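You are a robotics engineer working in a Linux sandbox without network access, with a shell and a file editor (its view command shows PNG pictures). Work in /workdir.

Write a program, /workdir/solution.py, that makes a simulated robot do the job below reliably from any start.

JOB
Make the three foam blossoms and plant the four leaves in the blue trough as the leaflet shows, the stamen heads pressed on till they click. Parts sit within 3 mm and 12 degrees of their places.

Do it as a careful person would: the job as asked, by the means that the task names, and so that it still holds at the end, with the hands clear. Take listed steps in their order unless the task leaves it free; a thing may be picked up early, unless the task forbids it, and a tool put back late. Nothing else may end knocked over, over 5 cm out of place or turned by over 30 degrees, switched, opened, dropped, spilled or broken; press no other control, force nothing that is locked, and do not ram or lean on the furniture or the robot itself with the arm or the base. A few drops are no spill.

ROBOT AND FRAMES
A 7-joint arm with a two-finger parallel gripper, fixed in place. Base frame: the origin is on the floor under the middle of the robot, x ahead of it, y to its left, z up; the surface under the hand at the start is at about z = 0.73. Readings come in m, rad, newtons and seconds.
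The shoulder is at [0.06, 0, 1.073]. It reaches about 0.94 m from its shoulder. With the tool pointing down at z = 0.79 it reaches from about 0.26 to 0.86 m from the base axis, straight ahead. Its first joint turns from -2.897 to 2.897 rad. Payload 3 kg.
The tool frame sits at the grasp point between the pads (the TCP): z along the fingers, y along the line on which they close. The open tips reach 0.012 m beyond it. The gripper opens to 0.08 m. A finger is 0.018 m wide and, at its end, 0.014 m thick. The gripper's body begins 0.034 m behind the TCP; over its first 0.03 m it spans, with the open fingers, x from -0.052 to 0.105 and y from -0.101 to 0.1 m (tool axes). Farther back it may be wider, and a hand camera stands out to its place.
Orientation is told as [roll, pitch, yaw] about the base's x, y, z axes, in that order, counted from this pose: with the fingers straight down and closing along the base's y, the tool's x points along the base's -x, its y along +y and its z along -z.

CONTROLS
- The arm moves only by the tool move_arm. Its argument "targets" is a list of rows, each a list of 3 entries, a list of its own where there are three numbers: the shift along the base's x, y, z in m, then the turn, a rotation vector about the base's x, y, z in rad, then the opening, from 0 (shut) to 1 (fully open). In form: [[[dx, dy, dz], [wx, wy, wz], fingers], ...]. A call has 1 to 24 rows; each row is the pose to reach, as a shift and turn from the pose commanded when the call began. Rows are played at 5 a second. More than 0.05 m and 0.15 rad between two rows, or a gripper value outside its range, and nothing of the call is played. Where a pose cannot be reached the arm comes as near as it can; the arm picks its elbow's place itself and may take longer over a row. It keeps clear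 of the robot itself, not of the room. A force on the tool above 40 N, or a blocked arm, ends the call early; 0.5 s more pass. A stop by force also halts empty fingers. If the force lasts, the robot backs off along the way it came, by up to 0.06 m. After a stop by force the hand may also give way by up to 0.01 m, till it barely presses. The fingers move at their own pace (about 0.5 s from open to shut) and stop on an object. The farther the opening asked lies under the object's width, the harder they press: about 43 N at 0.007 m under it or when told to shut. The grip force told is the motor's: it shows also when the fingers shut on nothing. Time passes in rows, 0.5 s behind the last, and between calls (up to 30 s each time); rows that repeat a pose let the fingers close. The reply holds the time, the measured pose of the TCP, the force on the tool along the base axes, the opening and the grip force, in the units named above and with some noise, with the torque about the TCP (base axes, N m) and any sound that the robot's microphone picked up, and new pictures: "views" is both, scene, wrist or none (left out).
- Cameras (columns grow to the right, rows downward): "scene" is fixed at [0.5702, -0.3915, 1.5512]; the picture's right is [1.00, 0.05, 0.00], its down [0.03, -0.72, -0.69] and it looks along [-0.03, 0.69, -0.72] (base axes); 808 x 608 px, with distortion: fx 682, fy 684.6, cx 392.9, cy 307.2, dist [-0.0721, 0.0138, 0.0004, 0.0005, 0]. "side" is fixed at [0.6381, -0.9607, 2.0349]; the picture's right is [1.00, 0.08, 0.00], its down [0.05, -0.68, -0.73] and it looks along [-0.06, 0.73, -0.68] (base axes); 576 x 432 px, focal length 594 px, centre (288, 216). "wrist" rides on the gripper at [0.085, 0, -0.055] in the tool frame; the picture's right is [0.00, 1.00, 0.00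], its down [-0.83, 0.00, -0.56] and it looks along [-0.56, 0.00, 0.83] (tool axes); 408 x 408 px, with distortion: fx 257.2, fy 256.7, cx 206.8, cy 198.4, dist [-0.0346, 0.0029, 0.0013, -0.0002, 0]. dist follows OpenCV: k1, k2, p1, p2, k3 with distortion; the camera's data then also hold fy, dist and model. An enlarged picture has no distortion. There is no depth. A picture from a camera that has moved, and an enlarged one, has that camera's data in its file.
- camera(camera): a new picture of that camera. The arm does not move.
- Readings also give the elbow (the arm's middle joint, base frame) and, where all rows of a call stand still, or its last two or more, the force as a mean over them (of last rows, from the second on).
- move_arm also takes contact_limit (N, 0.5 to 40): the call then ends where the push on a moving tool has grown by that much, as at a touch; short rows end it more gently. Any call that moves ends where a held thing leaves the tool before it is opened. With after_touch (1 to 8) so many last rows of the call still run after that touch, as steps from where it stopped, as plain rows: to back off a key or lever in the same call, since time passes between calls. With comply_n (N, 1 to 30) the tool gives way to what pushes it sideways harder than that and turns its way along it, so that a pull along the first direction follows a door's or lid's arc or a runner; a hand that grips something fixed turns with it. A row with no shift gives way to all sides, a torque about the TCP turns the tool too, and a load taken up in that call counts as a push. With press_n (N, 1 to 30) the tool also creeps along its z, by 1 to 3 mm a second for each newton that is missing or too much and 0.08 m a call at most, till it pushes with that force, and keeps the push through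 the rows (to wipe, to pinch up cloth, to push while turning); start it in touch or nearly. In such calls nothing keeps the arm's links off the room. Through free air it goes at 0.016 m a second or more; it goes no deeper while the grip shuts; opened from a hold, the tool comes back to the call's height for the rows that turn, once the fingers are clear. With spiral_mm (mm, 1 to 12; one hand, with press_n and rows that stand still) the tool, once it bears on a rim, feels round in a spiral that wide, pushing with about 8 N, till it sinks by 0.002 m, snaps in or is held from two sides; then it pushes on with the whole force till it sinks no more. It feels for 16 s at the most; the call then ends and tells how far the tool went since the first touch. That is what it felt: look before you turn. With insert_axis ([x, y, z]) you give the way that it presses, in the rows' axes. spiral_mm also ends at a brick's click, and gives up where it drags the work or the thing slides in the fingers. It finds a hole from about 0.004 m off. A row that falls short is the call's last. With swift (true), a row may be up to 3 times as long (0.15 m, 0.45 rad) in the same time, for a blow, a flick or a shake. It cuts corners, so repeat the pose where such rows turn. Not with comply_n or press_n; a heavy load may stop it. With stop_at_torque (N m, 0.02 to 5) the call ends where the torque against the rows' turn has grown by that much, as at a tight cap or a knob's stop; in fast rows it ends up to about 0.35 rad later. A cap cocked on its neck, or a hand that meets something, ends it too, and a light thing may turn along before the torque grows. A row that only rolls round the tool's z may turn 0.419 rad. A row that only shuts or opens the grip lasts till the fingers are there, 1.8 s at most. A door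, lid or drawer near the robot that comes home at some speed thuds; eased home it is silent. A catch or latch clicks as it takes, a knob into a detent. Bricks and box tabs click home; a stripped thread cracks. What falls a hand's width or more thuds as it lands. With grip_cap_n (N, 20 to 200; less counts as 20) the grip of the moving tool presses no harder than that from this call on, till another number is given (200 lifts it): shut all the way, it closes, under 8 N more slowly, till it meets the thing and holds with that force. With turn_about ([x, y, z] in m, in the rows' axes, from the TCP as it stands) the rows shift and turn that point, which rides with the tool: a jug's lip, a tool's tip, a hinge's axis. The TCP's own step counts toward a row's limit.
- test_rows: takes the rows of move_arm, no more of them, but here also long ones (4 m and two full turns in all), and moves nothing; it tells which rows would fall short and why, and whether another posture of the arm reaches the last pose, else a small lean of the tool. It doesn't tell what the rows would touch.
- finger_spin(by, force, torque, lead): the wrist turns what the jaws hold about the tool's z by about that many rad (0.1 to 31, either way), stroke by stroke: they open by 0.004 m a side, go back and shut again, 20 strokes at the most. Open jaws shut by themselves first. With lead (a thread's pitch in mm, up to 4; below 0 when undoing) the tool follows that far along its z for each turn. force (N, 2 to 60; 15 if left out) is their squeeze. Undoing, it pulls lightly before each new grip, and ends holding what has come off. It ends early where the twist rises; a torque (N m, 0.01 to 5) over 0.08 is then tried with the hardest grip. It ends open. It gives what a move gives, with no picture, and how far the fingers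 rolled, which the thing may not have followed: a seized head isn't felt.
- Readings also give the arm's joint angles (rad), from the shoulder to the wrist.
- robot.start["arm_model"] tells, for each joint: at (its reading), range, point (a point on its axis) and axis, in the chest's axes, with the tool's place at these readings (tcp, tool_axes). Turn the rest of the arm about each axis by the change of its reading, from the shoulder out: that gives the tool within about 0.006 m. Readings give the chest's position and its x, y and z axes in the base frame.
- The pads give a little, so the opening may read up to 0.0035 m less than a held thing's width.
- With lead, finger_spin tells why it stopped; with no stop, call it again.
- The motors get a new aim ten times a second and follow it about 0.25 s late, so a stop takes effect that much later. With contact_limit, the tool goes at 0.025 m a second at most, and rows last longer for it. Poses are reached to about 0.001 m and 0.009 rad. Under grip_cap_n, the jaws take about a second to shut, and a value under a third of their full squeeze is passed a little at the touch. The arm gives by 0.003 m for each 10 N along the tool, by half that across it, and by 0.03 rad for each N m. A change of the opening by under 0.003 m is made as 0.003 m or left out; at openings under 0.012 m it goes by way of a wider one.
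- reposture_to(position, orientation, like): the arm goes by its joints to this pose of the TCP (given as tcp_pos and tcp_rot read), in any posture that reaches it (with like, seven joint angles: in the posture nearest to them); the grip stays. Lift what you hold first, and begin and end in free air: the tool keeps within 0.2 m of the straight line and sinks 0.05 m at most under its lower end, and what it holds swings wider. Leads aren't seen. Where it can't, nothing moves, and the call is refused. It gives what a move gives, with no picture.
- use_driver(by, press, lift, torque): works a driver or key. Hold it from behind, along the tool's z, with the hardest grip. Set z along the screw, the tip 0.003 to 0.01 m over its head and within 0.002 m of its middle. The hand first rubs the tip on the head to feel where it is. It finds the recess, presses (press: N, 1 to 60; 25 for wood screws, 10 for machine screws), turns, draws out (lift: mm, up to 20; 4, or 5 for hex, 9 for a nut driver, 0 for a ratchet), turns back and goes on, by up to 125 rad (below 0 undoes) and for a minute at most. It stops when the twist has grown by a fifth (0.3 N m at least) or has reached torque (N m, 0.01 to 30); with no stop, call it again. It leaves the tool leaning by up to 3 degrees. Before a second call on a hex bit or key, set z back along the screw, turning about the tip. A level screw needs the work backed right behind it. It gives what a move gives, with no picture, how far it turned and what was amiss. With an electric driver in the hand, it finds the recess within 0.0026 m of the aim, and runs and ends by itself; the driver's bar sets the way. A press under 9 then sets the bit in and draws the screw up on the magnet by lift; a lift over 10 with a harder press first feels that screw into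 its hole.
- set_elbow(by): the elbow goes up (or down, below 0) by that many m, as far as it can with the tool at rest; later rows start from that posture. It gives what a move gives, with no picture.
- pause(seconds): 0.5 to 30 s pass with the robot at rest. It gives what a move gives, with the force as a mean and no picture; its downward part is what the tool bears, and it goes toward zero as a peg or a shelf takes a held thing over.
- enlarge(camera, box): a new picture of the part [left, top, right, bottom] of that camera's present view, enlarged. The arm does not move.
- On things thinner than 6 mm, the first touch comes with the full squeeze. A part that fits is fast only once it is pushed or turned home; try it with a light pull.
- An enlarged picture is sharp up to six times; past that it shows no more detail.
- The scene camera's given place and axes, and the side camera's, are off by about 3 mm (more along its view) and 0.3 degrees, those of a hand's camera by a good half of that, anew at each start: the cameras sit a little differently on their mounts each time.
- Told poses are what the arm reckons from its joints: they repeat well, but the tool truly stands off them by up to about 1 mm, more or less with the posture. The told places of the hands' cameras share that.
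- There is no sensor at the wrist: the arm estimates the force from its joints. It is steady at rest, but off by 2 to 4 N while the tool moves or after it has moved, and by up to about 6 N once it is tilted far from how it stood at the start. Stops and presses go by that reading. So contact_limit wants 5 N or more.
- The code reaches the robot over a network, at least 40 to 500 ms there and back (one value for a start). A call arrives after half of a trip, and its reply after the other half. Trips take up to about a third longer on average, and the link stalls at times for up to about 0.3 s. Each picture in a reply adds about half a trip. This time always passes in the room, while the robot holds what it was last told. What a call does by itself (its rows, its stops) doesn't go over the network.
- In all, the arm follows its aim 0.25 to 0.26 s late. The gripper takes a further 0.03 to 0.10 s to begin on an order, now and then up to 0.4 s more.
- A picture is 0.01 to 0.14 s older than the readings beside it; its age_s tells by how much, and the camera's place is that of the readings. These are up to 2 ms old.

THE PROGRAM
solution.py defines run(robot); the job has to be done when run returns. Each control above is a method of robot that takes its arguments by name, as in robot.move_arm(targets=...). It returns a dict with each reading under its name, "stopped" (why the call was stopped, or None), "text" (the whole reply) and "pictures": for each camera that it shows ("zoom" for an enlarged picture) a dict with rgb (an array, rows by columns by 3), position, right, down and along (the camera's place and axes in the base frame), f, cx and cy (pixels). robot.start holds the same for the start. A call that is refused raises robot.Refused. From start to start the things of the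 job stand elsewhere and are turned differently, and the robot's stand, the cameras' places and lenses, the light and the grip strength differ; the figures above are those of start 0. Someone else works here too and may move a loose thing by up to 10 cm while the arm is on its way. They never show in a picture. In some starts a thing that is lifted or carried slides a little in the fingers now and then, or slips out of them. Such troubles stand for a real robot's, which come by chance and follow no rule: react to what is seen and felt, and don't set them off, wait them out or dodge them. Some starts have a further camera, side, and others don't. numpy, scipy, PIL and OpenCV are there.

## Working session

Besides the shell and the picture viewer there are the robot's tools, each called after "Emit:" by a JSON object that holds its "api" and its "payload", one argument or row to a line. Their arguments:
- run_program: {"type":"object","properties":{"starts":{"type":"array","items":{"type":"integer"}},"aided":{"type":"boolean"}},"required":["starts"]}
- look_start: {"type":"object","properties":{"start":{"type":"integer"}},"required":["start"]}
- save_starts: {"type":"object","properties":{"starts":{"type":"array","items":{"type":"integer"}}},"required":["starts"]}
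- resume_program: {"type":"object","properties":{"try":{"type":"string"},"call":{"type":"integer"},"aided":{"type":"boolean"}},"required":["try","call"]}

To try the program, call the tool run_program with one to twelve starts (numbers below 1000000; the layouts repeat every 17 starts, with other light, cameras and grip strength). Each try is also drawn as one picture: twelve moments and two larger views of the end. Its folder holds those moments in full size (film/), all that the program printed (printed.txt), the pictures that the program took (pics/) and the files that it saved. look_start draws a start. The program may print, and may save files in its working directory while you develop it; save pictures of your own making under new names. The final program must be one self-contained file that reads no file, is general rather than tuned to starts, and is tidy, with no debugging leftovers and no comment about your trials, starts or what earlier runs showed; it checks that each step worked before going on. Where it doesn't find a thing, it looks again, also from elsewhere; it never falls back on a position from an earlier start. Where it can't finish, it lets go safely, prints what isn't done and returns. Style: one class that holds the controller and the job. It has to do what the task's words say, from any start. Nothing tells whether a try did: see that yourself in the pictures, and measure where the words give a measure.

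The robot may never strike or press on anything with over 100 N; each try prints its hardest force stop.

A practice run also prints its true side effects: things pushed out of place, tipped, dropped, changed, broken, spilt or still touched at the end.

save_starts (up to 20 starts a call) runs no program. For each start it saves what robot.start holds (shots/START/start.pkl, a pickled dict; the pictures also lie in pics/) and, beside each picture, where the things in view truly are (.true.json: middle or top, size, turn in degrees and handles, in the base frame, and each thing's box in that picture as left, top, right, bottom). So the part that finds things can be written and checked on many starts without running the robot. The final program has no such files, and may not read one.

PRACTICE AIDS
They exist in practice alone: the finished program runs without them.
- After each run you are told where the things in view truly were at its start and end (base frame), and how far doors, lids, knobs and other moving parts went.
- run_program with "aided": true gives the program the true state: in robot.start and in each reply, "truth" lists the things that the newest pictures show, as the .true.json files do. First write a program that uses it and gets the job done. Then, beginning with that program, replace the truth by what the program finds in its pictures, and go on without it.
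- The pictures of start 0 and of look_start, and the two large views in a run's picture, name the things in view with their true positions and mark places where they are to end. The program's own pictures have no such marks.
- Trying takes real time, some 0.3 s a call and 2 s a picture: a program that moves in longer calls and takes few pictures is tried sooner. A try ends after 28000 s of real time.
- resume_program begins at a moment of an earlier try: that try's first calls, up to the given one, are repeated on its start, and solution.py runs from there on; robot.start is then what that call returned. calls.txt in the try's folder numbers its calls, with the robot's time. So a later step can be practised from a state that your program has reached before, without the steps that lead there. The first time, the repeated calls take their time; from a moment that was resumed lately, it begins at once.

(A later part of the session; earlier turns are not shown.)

```bash
cd /workdir; ls; wc -l src/*.py; ls runs | tail -5
```

```text
b.sh
base.py
chk1.py
chk10.py
chk11.py
chk12.py
chk2.py
chk3.py
chk4.py
chk5.py
chk6.py
chk7.py
chk8.py
chk9.py
dbg.py
dev.py
fit2.py
fit3.py
fit4.py
fit5.py
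fit6.py
fit_trough.py
hand1.py
last.sh
layouts.pkl
mk.py
mont.py
off.py
off2.py
off3.py
off4.py
pics
runs
shapes.pkl
shapes2.pkl
shots
solution.py
src
start0
t1.py
tl.py
trough0.pkl
trough1.pkl
troughs.pkl
v
xbase.py
  135 src/a_geom.py
   68 src/b_kit.py
  100 src/c_view.py
   59 src/d_fit.py
   49 src/e_find.py
   68 src/f_arm.py
  137 src/g_room.py
   64 src/h_parts.py
  203 src/i_search.py
  190 src/j_grasp.py
  229 src/p_ctrl.py
   79 src/q_job.py
  208 src/r_hand.py
    4 src/z_run.py
 1593 total
021_start11
022_start11
023_start11
024_start12
024_start16
```

```bash
cd /workdir; cat src/q_job.py src/r_hand.py src/z_run.py
```

```text
    # ------------------------------------------------------------ planning

    def free_spots(self, near):
        """A few clear places on the mat, away from all that is tall, and in easy reach."""
        spots = np.array([(x, y, MAT[2, 1]) for x in np.arange(-0.37, 0.34, 0.02) for y in np.arange(-0.14, 0.09, 0.02)])
        spots, points = spots[support_height(spots) == MAT[2, 1]], np.concatenate([EDGES, self.things()])
        low, tall = [cKDTree(some[:, :2]).query(spots[:, :2])[0] for some in (points, points[points[:, 2] > -0.01])]
        reach = np.linalg.norm((spots - self.arm.points[0])[:, :2], axis=1)
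        cost = (np.maximum(0, 0.05 - low) * 100 + np.maximum(0, 0.11 - tall) * 40 + np.maximum(0.08, np.abs(reach - 0.58)) * 12
                + np.linalg.norm(spots - near, axis=1))
        best = []
        for _ in range(3):
            best.append(spots[cost.argmin()])
            cost += np.linalg.norm(spots - best[-1], axis=1) < 0.07
        return best

    def targets(self, slot, part):
        """The poses in which the part might be let go: in its place, or where it can be taken better."""
        others = cKDTree(np.concatenate([self.fixed_points(), self.loose_points(part)]))
        aside = rest_targets(part.kind, self.free_spots(middle_of(part))) + stand_targets() * (part.kind == "leaf")
        return home_targets(slot) + [target for target in aside
                                     if others.query(part_points(part, target.pose))[0].min() > 0.008]

    def reach_costs(self, tools):
        """Postures for the poses, and their costs; the hand must also get away from there, upwards and backwards."""
        postures, cost = self.best_postures(tools, self.things())
        for away in (shifted(tools, UP * 0.045), tools @ pose(UP * -APPROACH)):
            after, reached = solve(self.arm, away, postures, 10)
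            cost += np.where(reached & (np.abs(after - postures).max(1) < 0.6), strain(self.arm, after) / 2, np.inf)
        return postures, cost

    def best_placing(self, part, grasps, targets):
        """The cheapest pair of a grasp and a target, with the arm's postures for taking and for setting down."""
        count, best = len(grasps.cost), Record(cost=np.inf)
        tools = (np.array([target.pose for target in targets])[:, None] @ grasps.tools).reshape(-1, 4, 4)
        cost = np.add.outer([target.cost for target in targets], grasps.cost).ravel() + lean_cost(self.arm, tools)
        order, fixed, loose = np.argsort(cost)[:np.isfinite(cost).sum()], self.fixed_points(), self.loose_points(part)
        first, taking = np.tile(self.posture, (count, 1)), np.full(count, 0 if part is self.held else np.nan)
        for batch in np.array_split(order, len(order) // 150 + 1):
            if not len(batch) or cost[batch[0]] > best.cost - 0.8:
                break
            batch = batch[~np.isinf(taking[batch % count])]
            cost[batch] += crowding_cost(tools[batch], grasps.spread[batch % count], fixed, loose)
            batch = batch[np.argsort(cost[batch])[:min(50, np.sum(cost[batch] < best.cost))]]
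            if not len(batch):
                continue
            new = np.unique(batch[np.isnan(taking[batch % count])] % count)
            if len(new):
                first[new], taking[new] = self.reach_costs(part.pose @ grasps.tools[new])
            last, setting = self.reach_costs(tools[batch])
            total = cost[batch] + taking[batch % count] + setting
            if total.min() < best.cost:
                target, grasp = divmod(batch[total.argmin()], count)
                best = Record(cost=total.min(), grasp=chosen(grasps, grasp), target=targets[target], first=first[grasp],
                              last=last[total.argmin()])
        return best if best.cost < np.inf else None

    def possible(self, part, grasps):
        """Those of the grasps for which there is room."""
        lift = UP * np.clip(-room_gap(apply(part.pose, MODELS[part.kind].vertices)).min(), -MM, MM)
        grasps = rated(grasps, lean_cost(self.arm, shifted(part.pose, lift) @ grasps.tools))
        return rated(grasps, crowding_cost(shifted(part.pose, lift) @ grasps.tools, grasps.spread, self.fixed_points(),
                                           self.loose_points(part)))

    def plan(self, part, slot):
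        """The grasp that takes the part farthest towards its place."""
        targets = self.targets(slot, part)
        placing = self.best_placing(part, self.possible(part, GRASPS[part.kind]), targets)
        if not placing:
            if part.kind == "leaf":
                grasps = clear_of("leaf", self.possible(part, slanted(GRASPS["leaf"])))
            else:
                grasps = self.possible(part, rough_grasps(part.kind, part.pose))
            placing = self.best_placing(part, chosen(grasps, np.argsort(grasps.cost)[:600]),
                                        [target for target in targets if target.role == "rest"])
        if not placing:
            raise Trouble(f"no way to take the {NAMES[part.kind]}")
        return placing

    # ------------------------------------------------------------ handling

    def go(self, goal, posture):
        """Goes through free air to the pose, in a posture like the given one."""
        self.travel(solve(self.arm, goal, posture[None], 12)[0][0])
        if not self.move(goal, rest=1):
            raise Trouble("the hand met something")

    def rise(self, height):
        self.move(shifted(self.tool, UP * height), 0.008)

    def take(self, part, placing):
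        """Has a last look at the part from just over it, grips it and lifts it."""
        grasp, name = placing.grasp, NAMES[part.kind]
        self.set_fingers(grasp.spread)
        self.go(part.pose @ grasp.tools @ pose(UP * -APPROACH), placing.first)
        fit = refine(MODELS[part.kind], part.pose, [self.snap(middle_of(part), 0.045)], (2.5, 1.5, 1, 0.7, 0.5),
                     shift=(0.6, 0.6, 0.15), tilt=0.4, twist=1)
        if fit.fit < 0.55:
            raise Trouble(f"the {name} is not where it was")
        part.pose, goal = fit.pose, fit.pose @ grasp.tools
        self.move(goal @ pose(UP * -0.02), 0.008)
        if not self.move(goal, 0.005, 1, contact_limit=10) and distance(self.tool, goal) > 2 * MM:
            self.move(goal @ pose(UP * -APPROACH), 0.008)
            raise Trouble(f"the fingers met something beside the {name}")
        self.set_fingers(grasp.grip)
        self.loose = [other for other in self.loose if other is not part]
        self.held, part.grasp = part, grasp
        part.in_hand = part.seat = inverse(self.tool) @ part.pose
        self.move(shifted(self.tool, UP * 0.02), 0.005)
        self.move(shifted(self.tool, UP * 0.025), 0.012, 1)
        self.study_held()

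    def study_held(self):
        """Measures how the part sits in the fingers; gives how far it has shifted there."""
        part = self.held
        model, before = MODELS[part.kind], part.in_hand
        part.pose = self.tool @ before
        if self.reply["finger_force"] < 0.8:
            raise Trouble(f"the {NAMES[part.kind]} is not in the fingers")
        view = self.snap(middle_of(part), 0.022 if part.kind == "head" else 0.04)
        squash = (1 - part.grasp.grip / part.grasp.width) * (part.kind != "head") * (part.grasp.grip > 0)
        axis, best = view.tool[:3, 1], Record(fit=-1)
        for drop, tip in [(drop, tip) for tip in (0, -0.2, 0.2, -0.45, 0.45) for drop in (0, 0.003, 0.006)]:
            guess = nudged(view.tool @ part.seat, np.r_[-UP * drop, axis * tip])
            fit = refine(model, guess, [view], shift=(1.2, 1.2, 0.15 if part.kind == "head" else 0.8), tilt=6, twist=6,
                         axis=axis, squash=squash, squash_doubt=0.15 * squash + 1e-5)
            if fit.fit > best.fit + 0.05:
                best, seat = fit, inverse(view.tool) @ guess
            if best.fit > 0.78:
                break
        if best.fit < 0.5:
            raise Trouble(f"the {NAMES[part.kind]} can't be made out in the fingers")
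        part.pose, part.in_hand, part.seat = best.pose, inverse(view.tool) @ best.pose, seat
        return distance(before, part.in_hand) + 0.012 * np.linalg.norm(rotation_between(before, part.in_hand))

    def hover(self, targets):
        """Brings the held part over the best target that its seat in the fingers allows."""
        part = self.held
        for _ in range(4):
            grasp = Record(tools=inverse(part.in_hand)[None], cost=np.zeros(1), spread=part.grasp.spread[None])
            placing = self.best_placing(part, grasp, targets)
            if not placing:
                raise Trouble(f"no way to set the {NAMES[part.kind]} down")
            over = shifted(placing.target.pose, UP * (placing.target.rise + HOVER))
            self.go(over @ inverse(part.in_hand), placing.last)
            if self.study_held() < 2 * MM:
                break
        self.move(over @ inverse(part.in_hand), 0.005, 1)
        return placing.target

    def lower(self, target):
        """Lowers the held part to the target. False, and back up, if it missed the pin or the hole."""
        part, start = self.held, self.tool
        goal = target.pose @ inverse(part.in_hand)
        if target.rise > 0:
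            entered = shifted(goal, UP * max(0.0, target.rise - 4.5 * MM))
            self.move(entered, 0.004, 1, contact_limit=7)
            if distance(self.tool, entered) > 2.5 * MM or self.study_held() > 3 * MM:
                self.move(start, 0.005, 1)
                self.study_held()
                return False
        self.move(goal, 0.005, 1, contact_limit=7)
        return True

    def press(self):
        """Presses down, step by step, till a click is heard; then takes the push back."""
        start, rest, aim, clicked = self.tool[2, 3], self.reply["wrist_force"][2], 0.0, False
        while not clicked and aim > -0.022 and self.reply["wrist_force"][2] - rest < 27 and start - self.tool[2, 3] < 0.007:
            self.step(-1.5 * MM)
            aim = self.tool[2, 3] - start if self.reply["stopped"] else aim - 1.5 * MM
            clicked = "heard: snap" in self.reply["text"] or "heard: click" in self.reply["text"]
        self.step(self.tool[2, 3] - start - aim)
        return clicked

    def let_go(self):
        part = self.held
        self.set_fingers(part.grasp.spread)
        self.held, part.pose = None, self.tool @ part.in_hand
        self.loose.append(part)
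        self.move(self.tool @ pose(UP * -APPROACH), 0.008, 1)

    def put(self, targets):
        """Sets the held part down at one of the targets, and gives that one."""
        for _ in range(4):
            target = self.hover(targets)
            if self.lower(target):
                self.held.clicked = self.held.kind == "head" and target.role == "home" and self.press()
                self.let_go()
                return target
        raise Trouble(f"the {NAMES[self.held.kind]} keeps missing its place")

    def recover(self):
        """Gets the hand free and empty after a step that failed, and finds out where the part is."""
        part = self.held
        self.rise(0.03)
        if part and self.reply["finger_force"] > 0.8:
            spot = self.free_spots(self.tool[:3, 3])[0]
            tools = np.array([pose(spot + UP * 0.075) @ spin(yaw) @ POINTING_DOWN for yaw in range(0, 360, 30)])
            postures, cost = self.best_postures(tools, self.things())
            self.go(tools[cost.argmin()], postures[cost.argmin()])
            lowest = min(part_points(part, self.tool @ part.in_hand)[:, 2].min(), self.tool[2, 3] - PAD_TIP)
            self.move(shifted(self.tool, UP * (spot[2] + 0.004 - lowest)), 0.005, 1, contact_limit=6)
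            self.let_go()
            self.scan(spot)
        elif part:
            self.held = None
            self.set_fingers(0.05)
            self.survey()

    # ------------------------------------------------------------ the job

    def lies_flat(self, part):
        point = part.pose[:3, 3]
        return (part.kind in LAYERS and part.sure and angle(part.pose[:3, 2], UP) < 6
                and abs(point[2] - support_height(point)) < 4 * MM and np.ptp(support_height(part_points(part))) == 0)

    def pick_out(self, slot):
        """A loose part for the slot, whose pose is known well enough to take it."""
        def effort(part):
            middle = middle_of(part)
            failures = sum(np.linalg.norm(point - middle) < 0.03 for point in self.awkward)
            return (0.5 * failures + 2 * (not part.sure) + 0.2 * np.linalg.norm(middle - slot.pose[:3, 3])
                    - 1.2 * (box_gap(middle * [1, 1, 0], TROUGH) <= 0))

        for _ in range(10):
            choice = [part for part in self.loose
                      if part.kind == slot.kind or not part.sure and COLOURS[part.kind] == COLOURS[slot.kind]]
            if not choice:
                self.survey()
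                continue
            part = min(choice, key=effort)
            point = middle_of(part)
            if self.lies_flat(part) and all(np.linalg.norm(each - point) > 0.03 for each in self.awkward):
                part.pose = pose(np.r_[part.pose[:2, 3], support_height(point)]) @ spin(heading(part.pose[:3, 0]))
                return part
            self.inspect(point)
            near = [part for part in self.loose if np.linalg.norm(middle_of(part) - point) < 0.042]
            found = [part for part in near if part.kind == slot.kind and part.sure]
            if found:
                return min(found, key=effort)
            self.awkward.append(point)
            if part.sure:
                self.scan(point)
        raise Trouble(f"no {NAMES[slot.kind]} was found")

    def sits_well(self, part, slot):
        """Measures the part that was just let go; whether it is in its place."""
        view = self.snap(middle_of(part), 0.04)
        guesses = [slot.pose, part.pose] + [slot.pose @ spin(yaw) for yaw in (-14, 14, -28, 28) if part.kind != "head"]
        fit = max((refine(MODELS[part.kind], T, [view], shift=(1, 1, 0.3), tilt=3, twist=8) for T in guesses),
                  key=lambda fit: fit.fit)
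        part.pose = fit.pose
        return fit.fit > 0.5 and distance(fit.pose, slot.pose) < 2.2 * MM and turned_apart(part.kind, fit.pose, slot.pose) < 8

    def fill(self, slot):
        """Brings a part to the slot, by way of other places where that takes a new grasp."""
        for _ in range(14):
            point = None
            try:
                part = self.pick_out(slot)
                point = middle_of(part)
                self.take(part, self.plan(part, slot))
                target = self.put(self.targets(slot, part))
                if target.role == "home" and self.sits_well(part, slot) and (part.kind != "head" or part.clicked):
                    self.loose.pop()
                    self.planted[slot.name] = part
                    return
            except Trouble:
                if point is None:
                    raise
                self.awkward.append(point)
                self.recover()
        raise Trouble(f"the {slot.name} could not be put in place")

    def build(self):
        slots = make_slots()
        try:
            self.find_trough()
            self.survey()
            for slot in slots:
                self.fill(slot)
        except Trouble as trouble:
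            print(f"Stopped: {trouble}.")
        self.rise(0.08)
        undone = [slot.name for slot in slots if slot.name not in self.planted]
        print("Not done: " + ", ".join(undone) if undone else "All parts are in place.")


def run(robot):
    Florist(robot).build()
```

```bash
cd /workdir; cat src/a_geom.py src/b_kit.py src/c_view.py src/d_fit.py
```

```text
"""Builds the foam blossom kit: leaves, calyxes, petal layers and stamen heads, in the leaflet's order."""
from types import SimpleNamespace as Record

import cv2
import numpy as np
from scipy.ndimage import distance_transform_edt
from scipy.spatial import cKDTree
from scipy.spatial.transform import Rotation

MM = 0.001
UP = np.array([0.0, 0.0, 1.0])


# ---------------------------------------------------------------- poses (4 x 4 matrices)

def unit(v):
    v = np.asarray(v, float)
    return v / np.maximum(np.linalg.norm(v, axis=-1, keepdims=True), 1e-12)


def pose(position=(0, 0, 0), axes=np.eye(3)):
    T = np.eye(4)
    T[:3, :3], T[:3, 3] = axes, position
    return T


def turn(vector):
    return pose(axes=cv2.Rodrigues(np.asarray(vector, float))[0])


def spin(degrees):
    return turn(UP * np.radians(degrees))


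def shifted(T, shift):
    return pose(shift) @ T


def nudged(T, step):
    """T shifted by step[:3] and turned about its own origin by step[3:6], in the outer frame."""
    return pose(T[:3, 3] + step[:3], turn(step[3:6])[:3, :3] @ T[:3, :3])


def inverse(T):
    return np.linalg.inv(T)


def apply(T, points):
    return np.asarray(points, float) @ T[:3, :3].T + T[:3, 3]


def rotation_between(A, B):
    return Rotation.from_matrix(B[:3, :3] @ A[:3, :3].T).as_rotvec()


def distance(A, B):
    return float(np.linalg.norm(A[:3, 3] - B[:3, 3]))


def angle(a, b):
    return float(np.degrees(np.arccos(np.clip(unit(a) @ unit(b), -1, 1))))


def heading(v):
    return float(np.degrees(np.arctan2(v[1], v[0])))


def bearing(degrees):
    return np.array([np.cos(np.radians(degrees)), np.sin(np.radians(degrees)), 0.0])


def wrapped(degrees, period=360.0):
    return (degrees + period / 2) % period - period / 2


def frame(z, x):
    """Axes with the given z, and x as near to the given one as can be."""
    z = unit(z)
    y = unit(np.cross(z, x))
    return np.column_stack([np.cross(y, z), y, z])


# ---------------------------------------------------------------- meshes (built in mm)

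def grid_faces(rows, columns, closed):
    i, j = np.meshgrid(np.arange(rows - 1), np.arange(columns - (not closed)), indexing="ij")
    a, b = (i * columns + j).ravel(), (i * columns + (j + 1) % columns).ravel()
    return np.concatenate([np.column_stack([a, b, b + columns]), np.column_stack([a, b + columns, a + columns])])


def surface(points, closed=False):
    points = np.asarray(points, float)
    return points.reshape(-1, 3), grid_faces(*points.shape[:2], closed)


def lathe(profile, at=(0, 0), sides=20):
    """The solid of revolution of (radius, height) pairs."""
    a = np.linspace(0, 2 * np.pi, sides, endpoint=False)
    rings = [np.column_stack([at[0] + max(r, 0.01) * np.cos(a), at[1] + max(r, 0.01) * np.sin(a), z + 0 * a])
             for r, z in profile]
    return surface(rings, closed=True)


def spread_out(points, count):
    """So many of the points, as far apart as may be."""
    chosen, apart = [], np.linalg.norm(points - points.mean(0), axis=1) + 1
    for _ in range(count):
        chosen.append(points[apart.argmax()])
        apart = np.minimum(apart, np.linalg.norm(points - chosen[-1], axis=1))
    return np.array(chosen)


def mesh(pieces, spacing, crease=35):
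    """Joins pieces, and lays sample points along all edges that could show as a contour."""
    starts = np.cumsum([0] + [len(v) for v, _ in pieces])
    vertices = np.concatenate([v for v, _ in pieces]) * MM
    faces = np.concatenate([f + s for (_, f), s in zip(pieces, starts)])
    corners = vertices[faces]
    normals = unit(np.cross(corners[:, 1] - corners[:, 0], corners[:, 2] - corners[:, 0]) * 1e9)
    sides = {}
    for index, face in enumerate(faces):
        for k in range(3):
            sides.setdefault(tuple(sorted((face[k], face[k - 1]))), []).append(index)
    ends, beside = np.array(list(sides)), np.array([(f[0], f[-1]) for f in sides.values()])
    bend = np.sum(normals[beside[:, 0]] * normals[beside[:, 1]], 1)
    sharp = (beside[:, 0] == beside[:, 1]) | (bend < np.cos(np.radians(crease)))
    length = np.linalg.norm(vertices[ends[:, 1]] - vertices[ends[:, 0]], axis=1) / MM
    count = np.ceil(length / spacing).astype(int) * (length > 0.1) * (sharp | (bend < 0.99999))
    edge = np.repeat(np.arange(len(ends)), count)
    share = np.concatenate([(np.arange(n) + 0.5) / n for n in count if n])[:, None]
    first, second = vertices[ends[edge, 0]], vertices[ends[edge, 1]]
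    points = first + (second - first) * share
    return Record(vertices=vertices, faces=faces, normals=normals, points=points, tangents=unit(second - first),
                  beside=beside[edge], sharp=sharp[edge], hull=spread_out(points, 120),
                  middle=(vertices.min(0) + vertices.max(0)) / 2)


# ---------------------------------------------------------------- the kit (mm)
# The trough's frame: origin in the middle of the soil, x along it to the right, y towards the leaflet.

HOLES = ((-125, -30), (-45, -30), (45, -30), (125, -30))
LEAF_HEADINGS = (-145, -105, -75, -35)
STEMS = ((-95, 22, 30), (0, 22, 48), (95, 22, 30))
PIN_LENGTH, LEAF_PIN = 40.3, 16 * MM
LAYERS = ("calyx", "large", "medium", "small")
NAMES = dict(leaf="leaf", calyx="calyx", large="large petal layer", medium="medium petal layer",
             small="small petal layer", head="stamen head")
LAYER_HEADINGS = dict(calyx=0, large=0, medium=36, small=0)
HUBS = dict(calyx=(7.55, 11.8), large=(6.2, 7.2), medium=(6.2, 7.2), small=(6.2, 7.2))
# A blade: its thickness, its cupping, and along its rib the radius, the height and the half width.
BLADES = dict(
    calyx=(0.6, 0.19, [(5.3, 9.7, 3.5), (7.1, 9.8, 4.5), (8.9, 9.7, 4.7), (11.2, 9.4, 4.0), (13.6, 9.0, 2.7),
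                       (15.3, 8.6, 1.5), (16.5, 8.3, 0.6), (17.1, 8.1, 0.1)]),
    large=(0.95, 0.1, [(5.0, 1.3, 2.5), (9.3, 1.3, 6.5), (13.6, 1.8, 8.3), (19.2, 3.2, 10.1), (24.4, 5.8, 10.6),
                       (27.6, 8.7, 8.4), (29.3, 11.1, 5.0), (30.0, 12.3, 0.6)]),
    medium=(0.95, 0.1, [(3.9, 0.9, 2.5), (8.0, 1.2, 5.3), (12.0, 1.9, 7.0), (17.1, 3.7, 8.8), (21.4, 6.9, 8.8),
                        (23.7, 10.3, 6.7), (24.5, 12.9, 4.1), (24.6, 14.2, 0.6)]),
    small=(0.95, 0.12, [(3.6, 1.1, 2.0), (7.2, 1.1, 4.3), (10.8, 2.0, 5.8), (15.0, 4.5, 7.3), (18.1, 8.2, 6.9),
                        (19.6, 11.5, 5.1), (20.0, 14.0, 3.2), (20.1, 15.2, 0.4)]),
    leaf=(0.8, 0.16, [(1.1, 9.5, 2.5), (8.3, 14.1, 9.1), (15.9, 17.8, 12.9), (26.6, 21.6, 13.6), (37.7, 23.8, 10.2),
                      (46.2, 24.4, 5.9), (51.9, 24.2, 2.3), (54.7, 24.0, 0.3)]))


def blade(kind, degrees=0):
    thickness, cupping, stations = BLADES[kind]
    radius, height, half = np.array(stations).T[:, :, None]
    slope = np.arctan2(np.gradient(height, axis=0), np.gradient(radius, axis=0))
    across = np.array([-1, -0.5, 0, 0.5, 1, 1, 0.5, 0, -0.5, -1])
    lift = cupping * half * across ** 2 + np.repeat([0.5, -0.5], 5) * thickness
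    points = np.dstack([radius - np.sin(slope) * lift, half * across, height + np.cos(slope) * lift])
    return surface(apply(spin(degrees), points), closed=True)


def part_mesh(kind):
    if kind == "leaf":
        return mesh([lathe([(0, -16), (1.55, -16), (3, -14), (3, 0), (6, 0), (6, 17), (4, 20), (0, 20)], sides=16),
                     blade(kind)], 1.5)
    if kind == "head":
        return mesh([lathe([(2.2, 1), (3.2, 0), (5.6, 0), (6.1, 0.5), (6.1, 8.2), (5.6, 10.9), (4.9, 10.9),
                            (7.6, 21), (7.2, 22.6), (3.6, 24), (0, 24.7)])], 1.0)
    radius, height = HUBS[kind]
    hub = lathe([(2.18, 0), (radius, 0), (radius, height), (2.18, height), (2.18, 0)])
    return mesh([hub] + [blade(kind, 72 * k) for k in range(5)], 1.5)


def trough_mesh():
    def outline(length, width, radius, z):
        return [(sx * (length - radius) + radius * np.cos(a), sy * (width - radius) + radius * np.sin(a), z)
                for k, (sx, sy) in enumerate([(1, 1), (-1, 1), (-1, -1), (1, -1)])
                for a in (np.linspace(0, 1, 5) + k) * np.pi / 2]
    pieces = [surface([outline(147, 50, 12, -40), outline(147, 50, 12, 0), outline(142.8, 45.8, 7.9, 0)], closed=True),
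              surface([outline(142.8, 45.8, 7.9, -0.01), outline(0.04, 0.04, 0.02, -0.01)], closed=True)]
    pieces += [lathe([(5.25, 0), (3.2, 0)], hole, 16) for hole in HOLES]
    return mesh(pieces + stem_pieces(), 3)


def stem_pieces():
    return [lathe([(2.9, 0), (2.9, z - 5), (5.6, z), (1.75, z), (1.75, z + PIN_LENGTH - 2), (0.4, z + PIN_LENGTH)],
                  (x, y), 12) for x, y, z in STEMS]


MODELS = {kind: part_mesh(kind) for kind in LAYERS + ("leaf", "head")}
MODELS.update(trough=trough_mesh(), stems=mesh(stem_pieces(), 1))


# ---------------------------------------------------------------- pictures

def make_view(picture):
    """A picture as a pinhole view, with its colours in Lab."""
    rgb = np.ascontiguousarray(picture["rgb"])
    focal = np.array([picture["f"], picture.get("fy", picture["f"])], float)
    centre = np.array([picture["cx"], picture["cy"]], float) - 0.5
    if "dist" in picture:
        matrix = np.array([[focal[0], 0, centre[0]], [0, focal[1], centre[1]], [0, 0, 1]])
        maps = cv2.initUndistortRectifyMap(matrix, np.array(picture["dist"], float), None, matrix,
                                           rgb.shape[1::-1], cv2.CV_32FC1)
        rgb = cv2.remap(rgb, *maps, cv2.INTER_CUBIC, borderMode=cv2.BORDER_REPLICATE)
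    axes = Rotation.from_matrix(np.column_stack([picture[k] for k in ("right", "down", "along")])).as_matrix()
    told = pose(picture["position"], axes)
    lab = cv2.cvtColor(cv2.GaussianBlur(rgb.astype(np.float32) / 255, (0, 0), 0.7), cv2.COLOR_RGB2Lab)
    return Record(rgb=rgb, lab=lab, focal=focal, centre=centre, told=told, eye=told, size=np.array(rgb.shape[1::-1]),
                  screens=[])


def pixels(view, points, eye=None):
    eye = view.eye if eye is None else eye
    local = (np.asarray(points, float) - eye[:3, 3]) @ eye[:3, :3]
    return local[..., :2] / np.maximum(local[..., 2:], 1e-3) * view.focal + view.centre


def rays(view, uv):
    flat = (np.asarray(uv, float) - view.centre) / view.focal
    return unit(np.concatenate([flat, np.ones_like(flat[..., :1])], -1) @ view.eye[:3, :3].T)


def at_height(view, uv, z):
    ray = rays(view, uv)
    return view.eye[:3, 3] + ray * (z - view.eye[2, 3]) / np.minimum(ray[..., 2:], -1e-3)


def sample(image, uv):
    flat = np.asarray(uv, np.float32).reshape(-1, 2)
    padded = np.resize(flat, (len(flat) // 512 + 1, 512, 2))
    values = cv2.remap(image, padded, None, cv2.INTER_LINEAR, borderMode=cv2.BORDER_REPLICATE)
    return values.reshape(-1, *image.shape[2:])[:len(flat)].reshape(*np.shape(uv)[:-1], *image.shape[2:])


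def in_picture(view, uv, margin=2):
    return np.all((uv >= margin) & (uv <= view.size - 1 - margin), -1)


def in_sight(view, points):
    """Whether each point lies in the picture, with none of the view's screens (a pose and boxes) before it."""
    seen = in_picture(view, pixels(view, points))
    for T, solids in view.screens:
        seen &= ~screened(apply(inverse(T), view.eye[:3, 3]), apply(inverse(T), points), solids)
    return seen


def silhouette(view, model, T):
    mask = np.zeros(view.rgb.shape[:2], np.uint8)
    uv = np.clip(pixels(view, apply(T, model.vertices)), -2000, 3000)
    for triangle in np.round(uv[model.faces] * 8).astype(np.int32):
        cv2.fillConvexPoly(mask, triangle, 1, shift=3)
    return mask


def contour(view, model, T):
    """The model's sample points that show as edges: their numbers, pixels and normals in the picture."""
    eye = apply(inverse(T), view.eye[:3, 3])
    corners = model.vertices[model.faces] - eye
    facing = np.sum(model.normals * corners[:, 0], 1) < 0
    index = np.flatnonzero(model.sharp | (facing[model.beside[:, 0]] != facing[model.beside[:, 1]]))
    points = apply(T, model.points[index])
    uv, keep = pixels(view, points), in_sight(view, points)
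    index, uv = index[keep], uv[keep]
    sight = model.points[index] - eye
    walls = np.cross(corners, np.roll(corners, 1, 1))
    volume = np.sum(walls[:, 0] * corners[:, 1], 1)
    weights = np.einsum("pk,fck->cpf", sight, walls / np.where(np.abs(volume) < 1e-18, 1e-18, volume)[:, None, None],
                        optimize=True)
    nearer = 1 + 0.5 * MM / np.linalg.norm(sight, axis=1, keepdims=True)
    hidden = np.any((weights.min(0) > 1e-4) & (weights.sum(0) > nearer), 1)
    index, uv = index[~hidden], uv[~hidden]
    along = unit(pixels(view, apply(T, model.points[index] + model.tangents[index] * 1e-4)) - uv)
    return index, uv, np.column_stack([along[:, 1], -along[:, 0]])


def nearest_edges(view, uv, normals, reach):
    """How far along each normal the best colour edge lies (pixels), and how strong it is."""
    reach = int(np.ceil(reach))
    steps = np.arange(-reach - 2, reach + 3)
    line = uv[:, None] + steps[None, :, None] * normals[:, None]
    side = normals[:, None, ::-1] * [1.2, -1.2]
    colours = (sample(view.lab, line - side) + sample(view.lab, line) + sample(view.lab, line + side)) / 3
    slope = np.linalg.norm((colours[:, 2:] - colours[:, :-2]) * [0.7, 1, 1], axis=2)
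    middle = slope[:, 1:-1]
    peaks = (middle >= slope[:, :-2]) & (middle >= slope[:, 2:])
    merit = peaks * np.sqrt(middle) * np.exp(-0.5 * (steps[2:-2] / (0.6 * reach)) ** 2)
    best, rows = merit.argmax(1), np.arange(len(uv))
    before, peak, after = slope[rows, best], slope[rows, best + 1], slope[rows, best + 2]
    fraction = 0.5 * (before - after) / np.minimum(before - 2 * peak + after, -1e-6)
    return best - reach + np.clip(fraction, -0.5, 0.5), peak * peaks[rows, best]


# ---------------------------------------------------------------- fitting models to pictures

def squashed(T, axis, share):
    """T with the thing squeezed by that share along the axis, about its own origin."""
    return pose(T[:3, 3], (np.eye(3) - share * np.outer(axis, axis)) @ T[:3, :3])


def edge_equations(view, model, T, reach):
    """For each edge point seen: the point, its pixel's gradient, the miss in pixels and a weight."""
    index, uv, normals = contour(view, model, T)
    points = apply(T, model.points[index])
    if not len(index):
        return points, points, np.zeros(0), np.zeros(0), 1.0
    local = apply(inverse(view.eye), points)
    scaled = normals * view.focal / local[:, 2:]
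    gradient = np.column_stack([scaled, -np.sum(scaled * local[:, :2], 1) / local[:, 2]]) @ view.eye[:3, :3].T
    reach = max(2.0, reach * view.focal[0] / np.median(local[:, 2]))
    miss, strength = nearest_edges(view, uv, normals, reach)
    return points, gradient, miss, np.clip((strength - 1) / 8, 0, 1), reach


def robust_step(jacobian, miss, weight, scale, stiffness, offset):
    """Least squares that discounts stray edges, with a pull of offset + step towards nil."""
    step = np.zeros(jacobian.shape[1])
    for widen in (4, 2, 1.4, 1, 1, 1):
        trust = jacobian.T * (weight / (1 + ((miss - jacobian @ step) / (scale * widen)) ** 2))
        step = np.linalg.solve(trust @ jacobian + np.diag(stiffness), trust @ miss - stiffness * offset)
    return step


def refine(model, T, views, reaches=(3, 2, 1.2, 0.7, 0.5), shift=5.0, tilt=20.0, twist=20.0, axis=UP, squash=0.0,
           squash_doubt=1e-5):
    """Moves the model till its contours lie on the pictures' edges. Doubts and reaches are in mm and degrees;
    the shift's doubt may differ across and along the first view's line of sight."""
    doubt = np.r_[np.ones(3) * shift * MM, np.radians([tilt, tilt, twist]), squash_doubt]
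    offset, sight = np.zeros(7), frame(apply(T, model.middle) - views[0].eye[:3, 3], views[0].eye[:3, 0])
    for reach in reaches:
        rows = []
        for view in views:
            points, gradient, miss, weight, span = edge_equations(view, model, squashed(T, axis, squash), reach * MM)
            arm = points - T[:3, 3]
            jacobian = np.column_stack([gradient @ sight, np.cross(arm, gradient), -(gradient @ axis) * (arm @ axis)])
            rows.append((jacobian, miss, weight * 0.2, np.full(len(miss), max(0.5, span / 5))))
        step = robust_step(*map(np.concatenate, zip(*rows)), doubt ** -2.0, offset)
        offset += step
        T, squash = nudged(T, np.r_[sight @ step[:3], step[3:6]]), squash + step[6]
    return Record(pose=T, squash=squash, fit=edge_fit(model, squashed(T, axis, squash), views))


def edge_fit(model, T, views):
    """The share of the model's contour that lies on an edge."""
    hits = []
    for view in views:
        _, _, miss, weight, span = edge_equations(view, model, T, 0.7 * MM)
        hits.append((np.abs(miss) < 0.65 * span) * np.minimum(1, 3 * weight))
    hits = np.concatenate(hits)
    return float(hits.sum() / max(len(hits), 30))
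```

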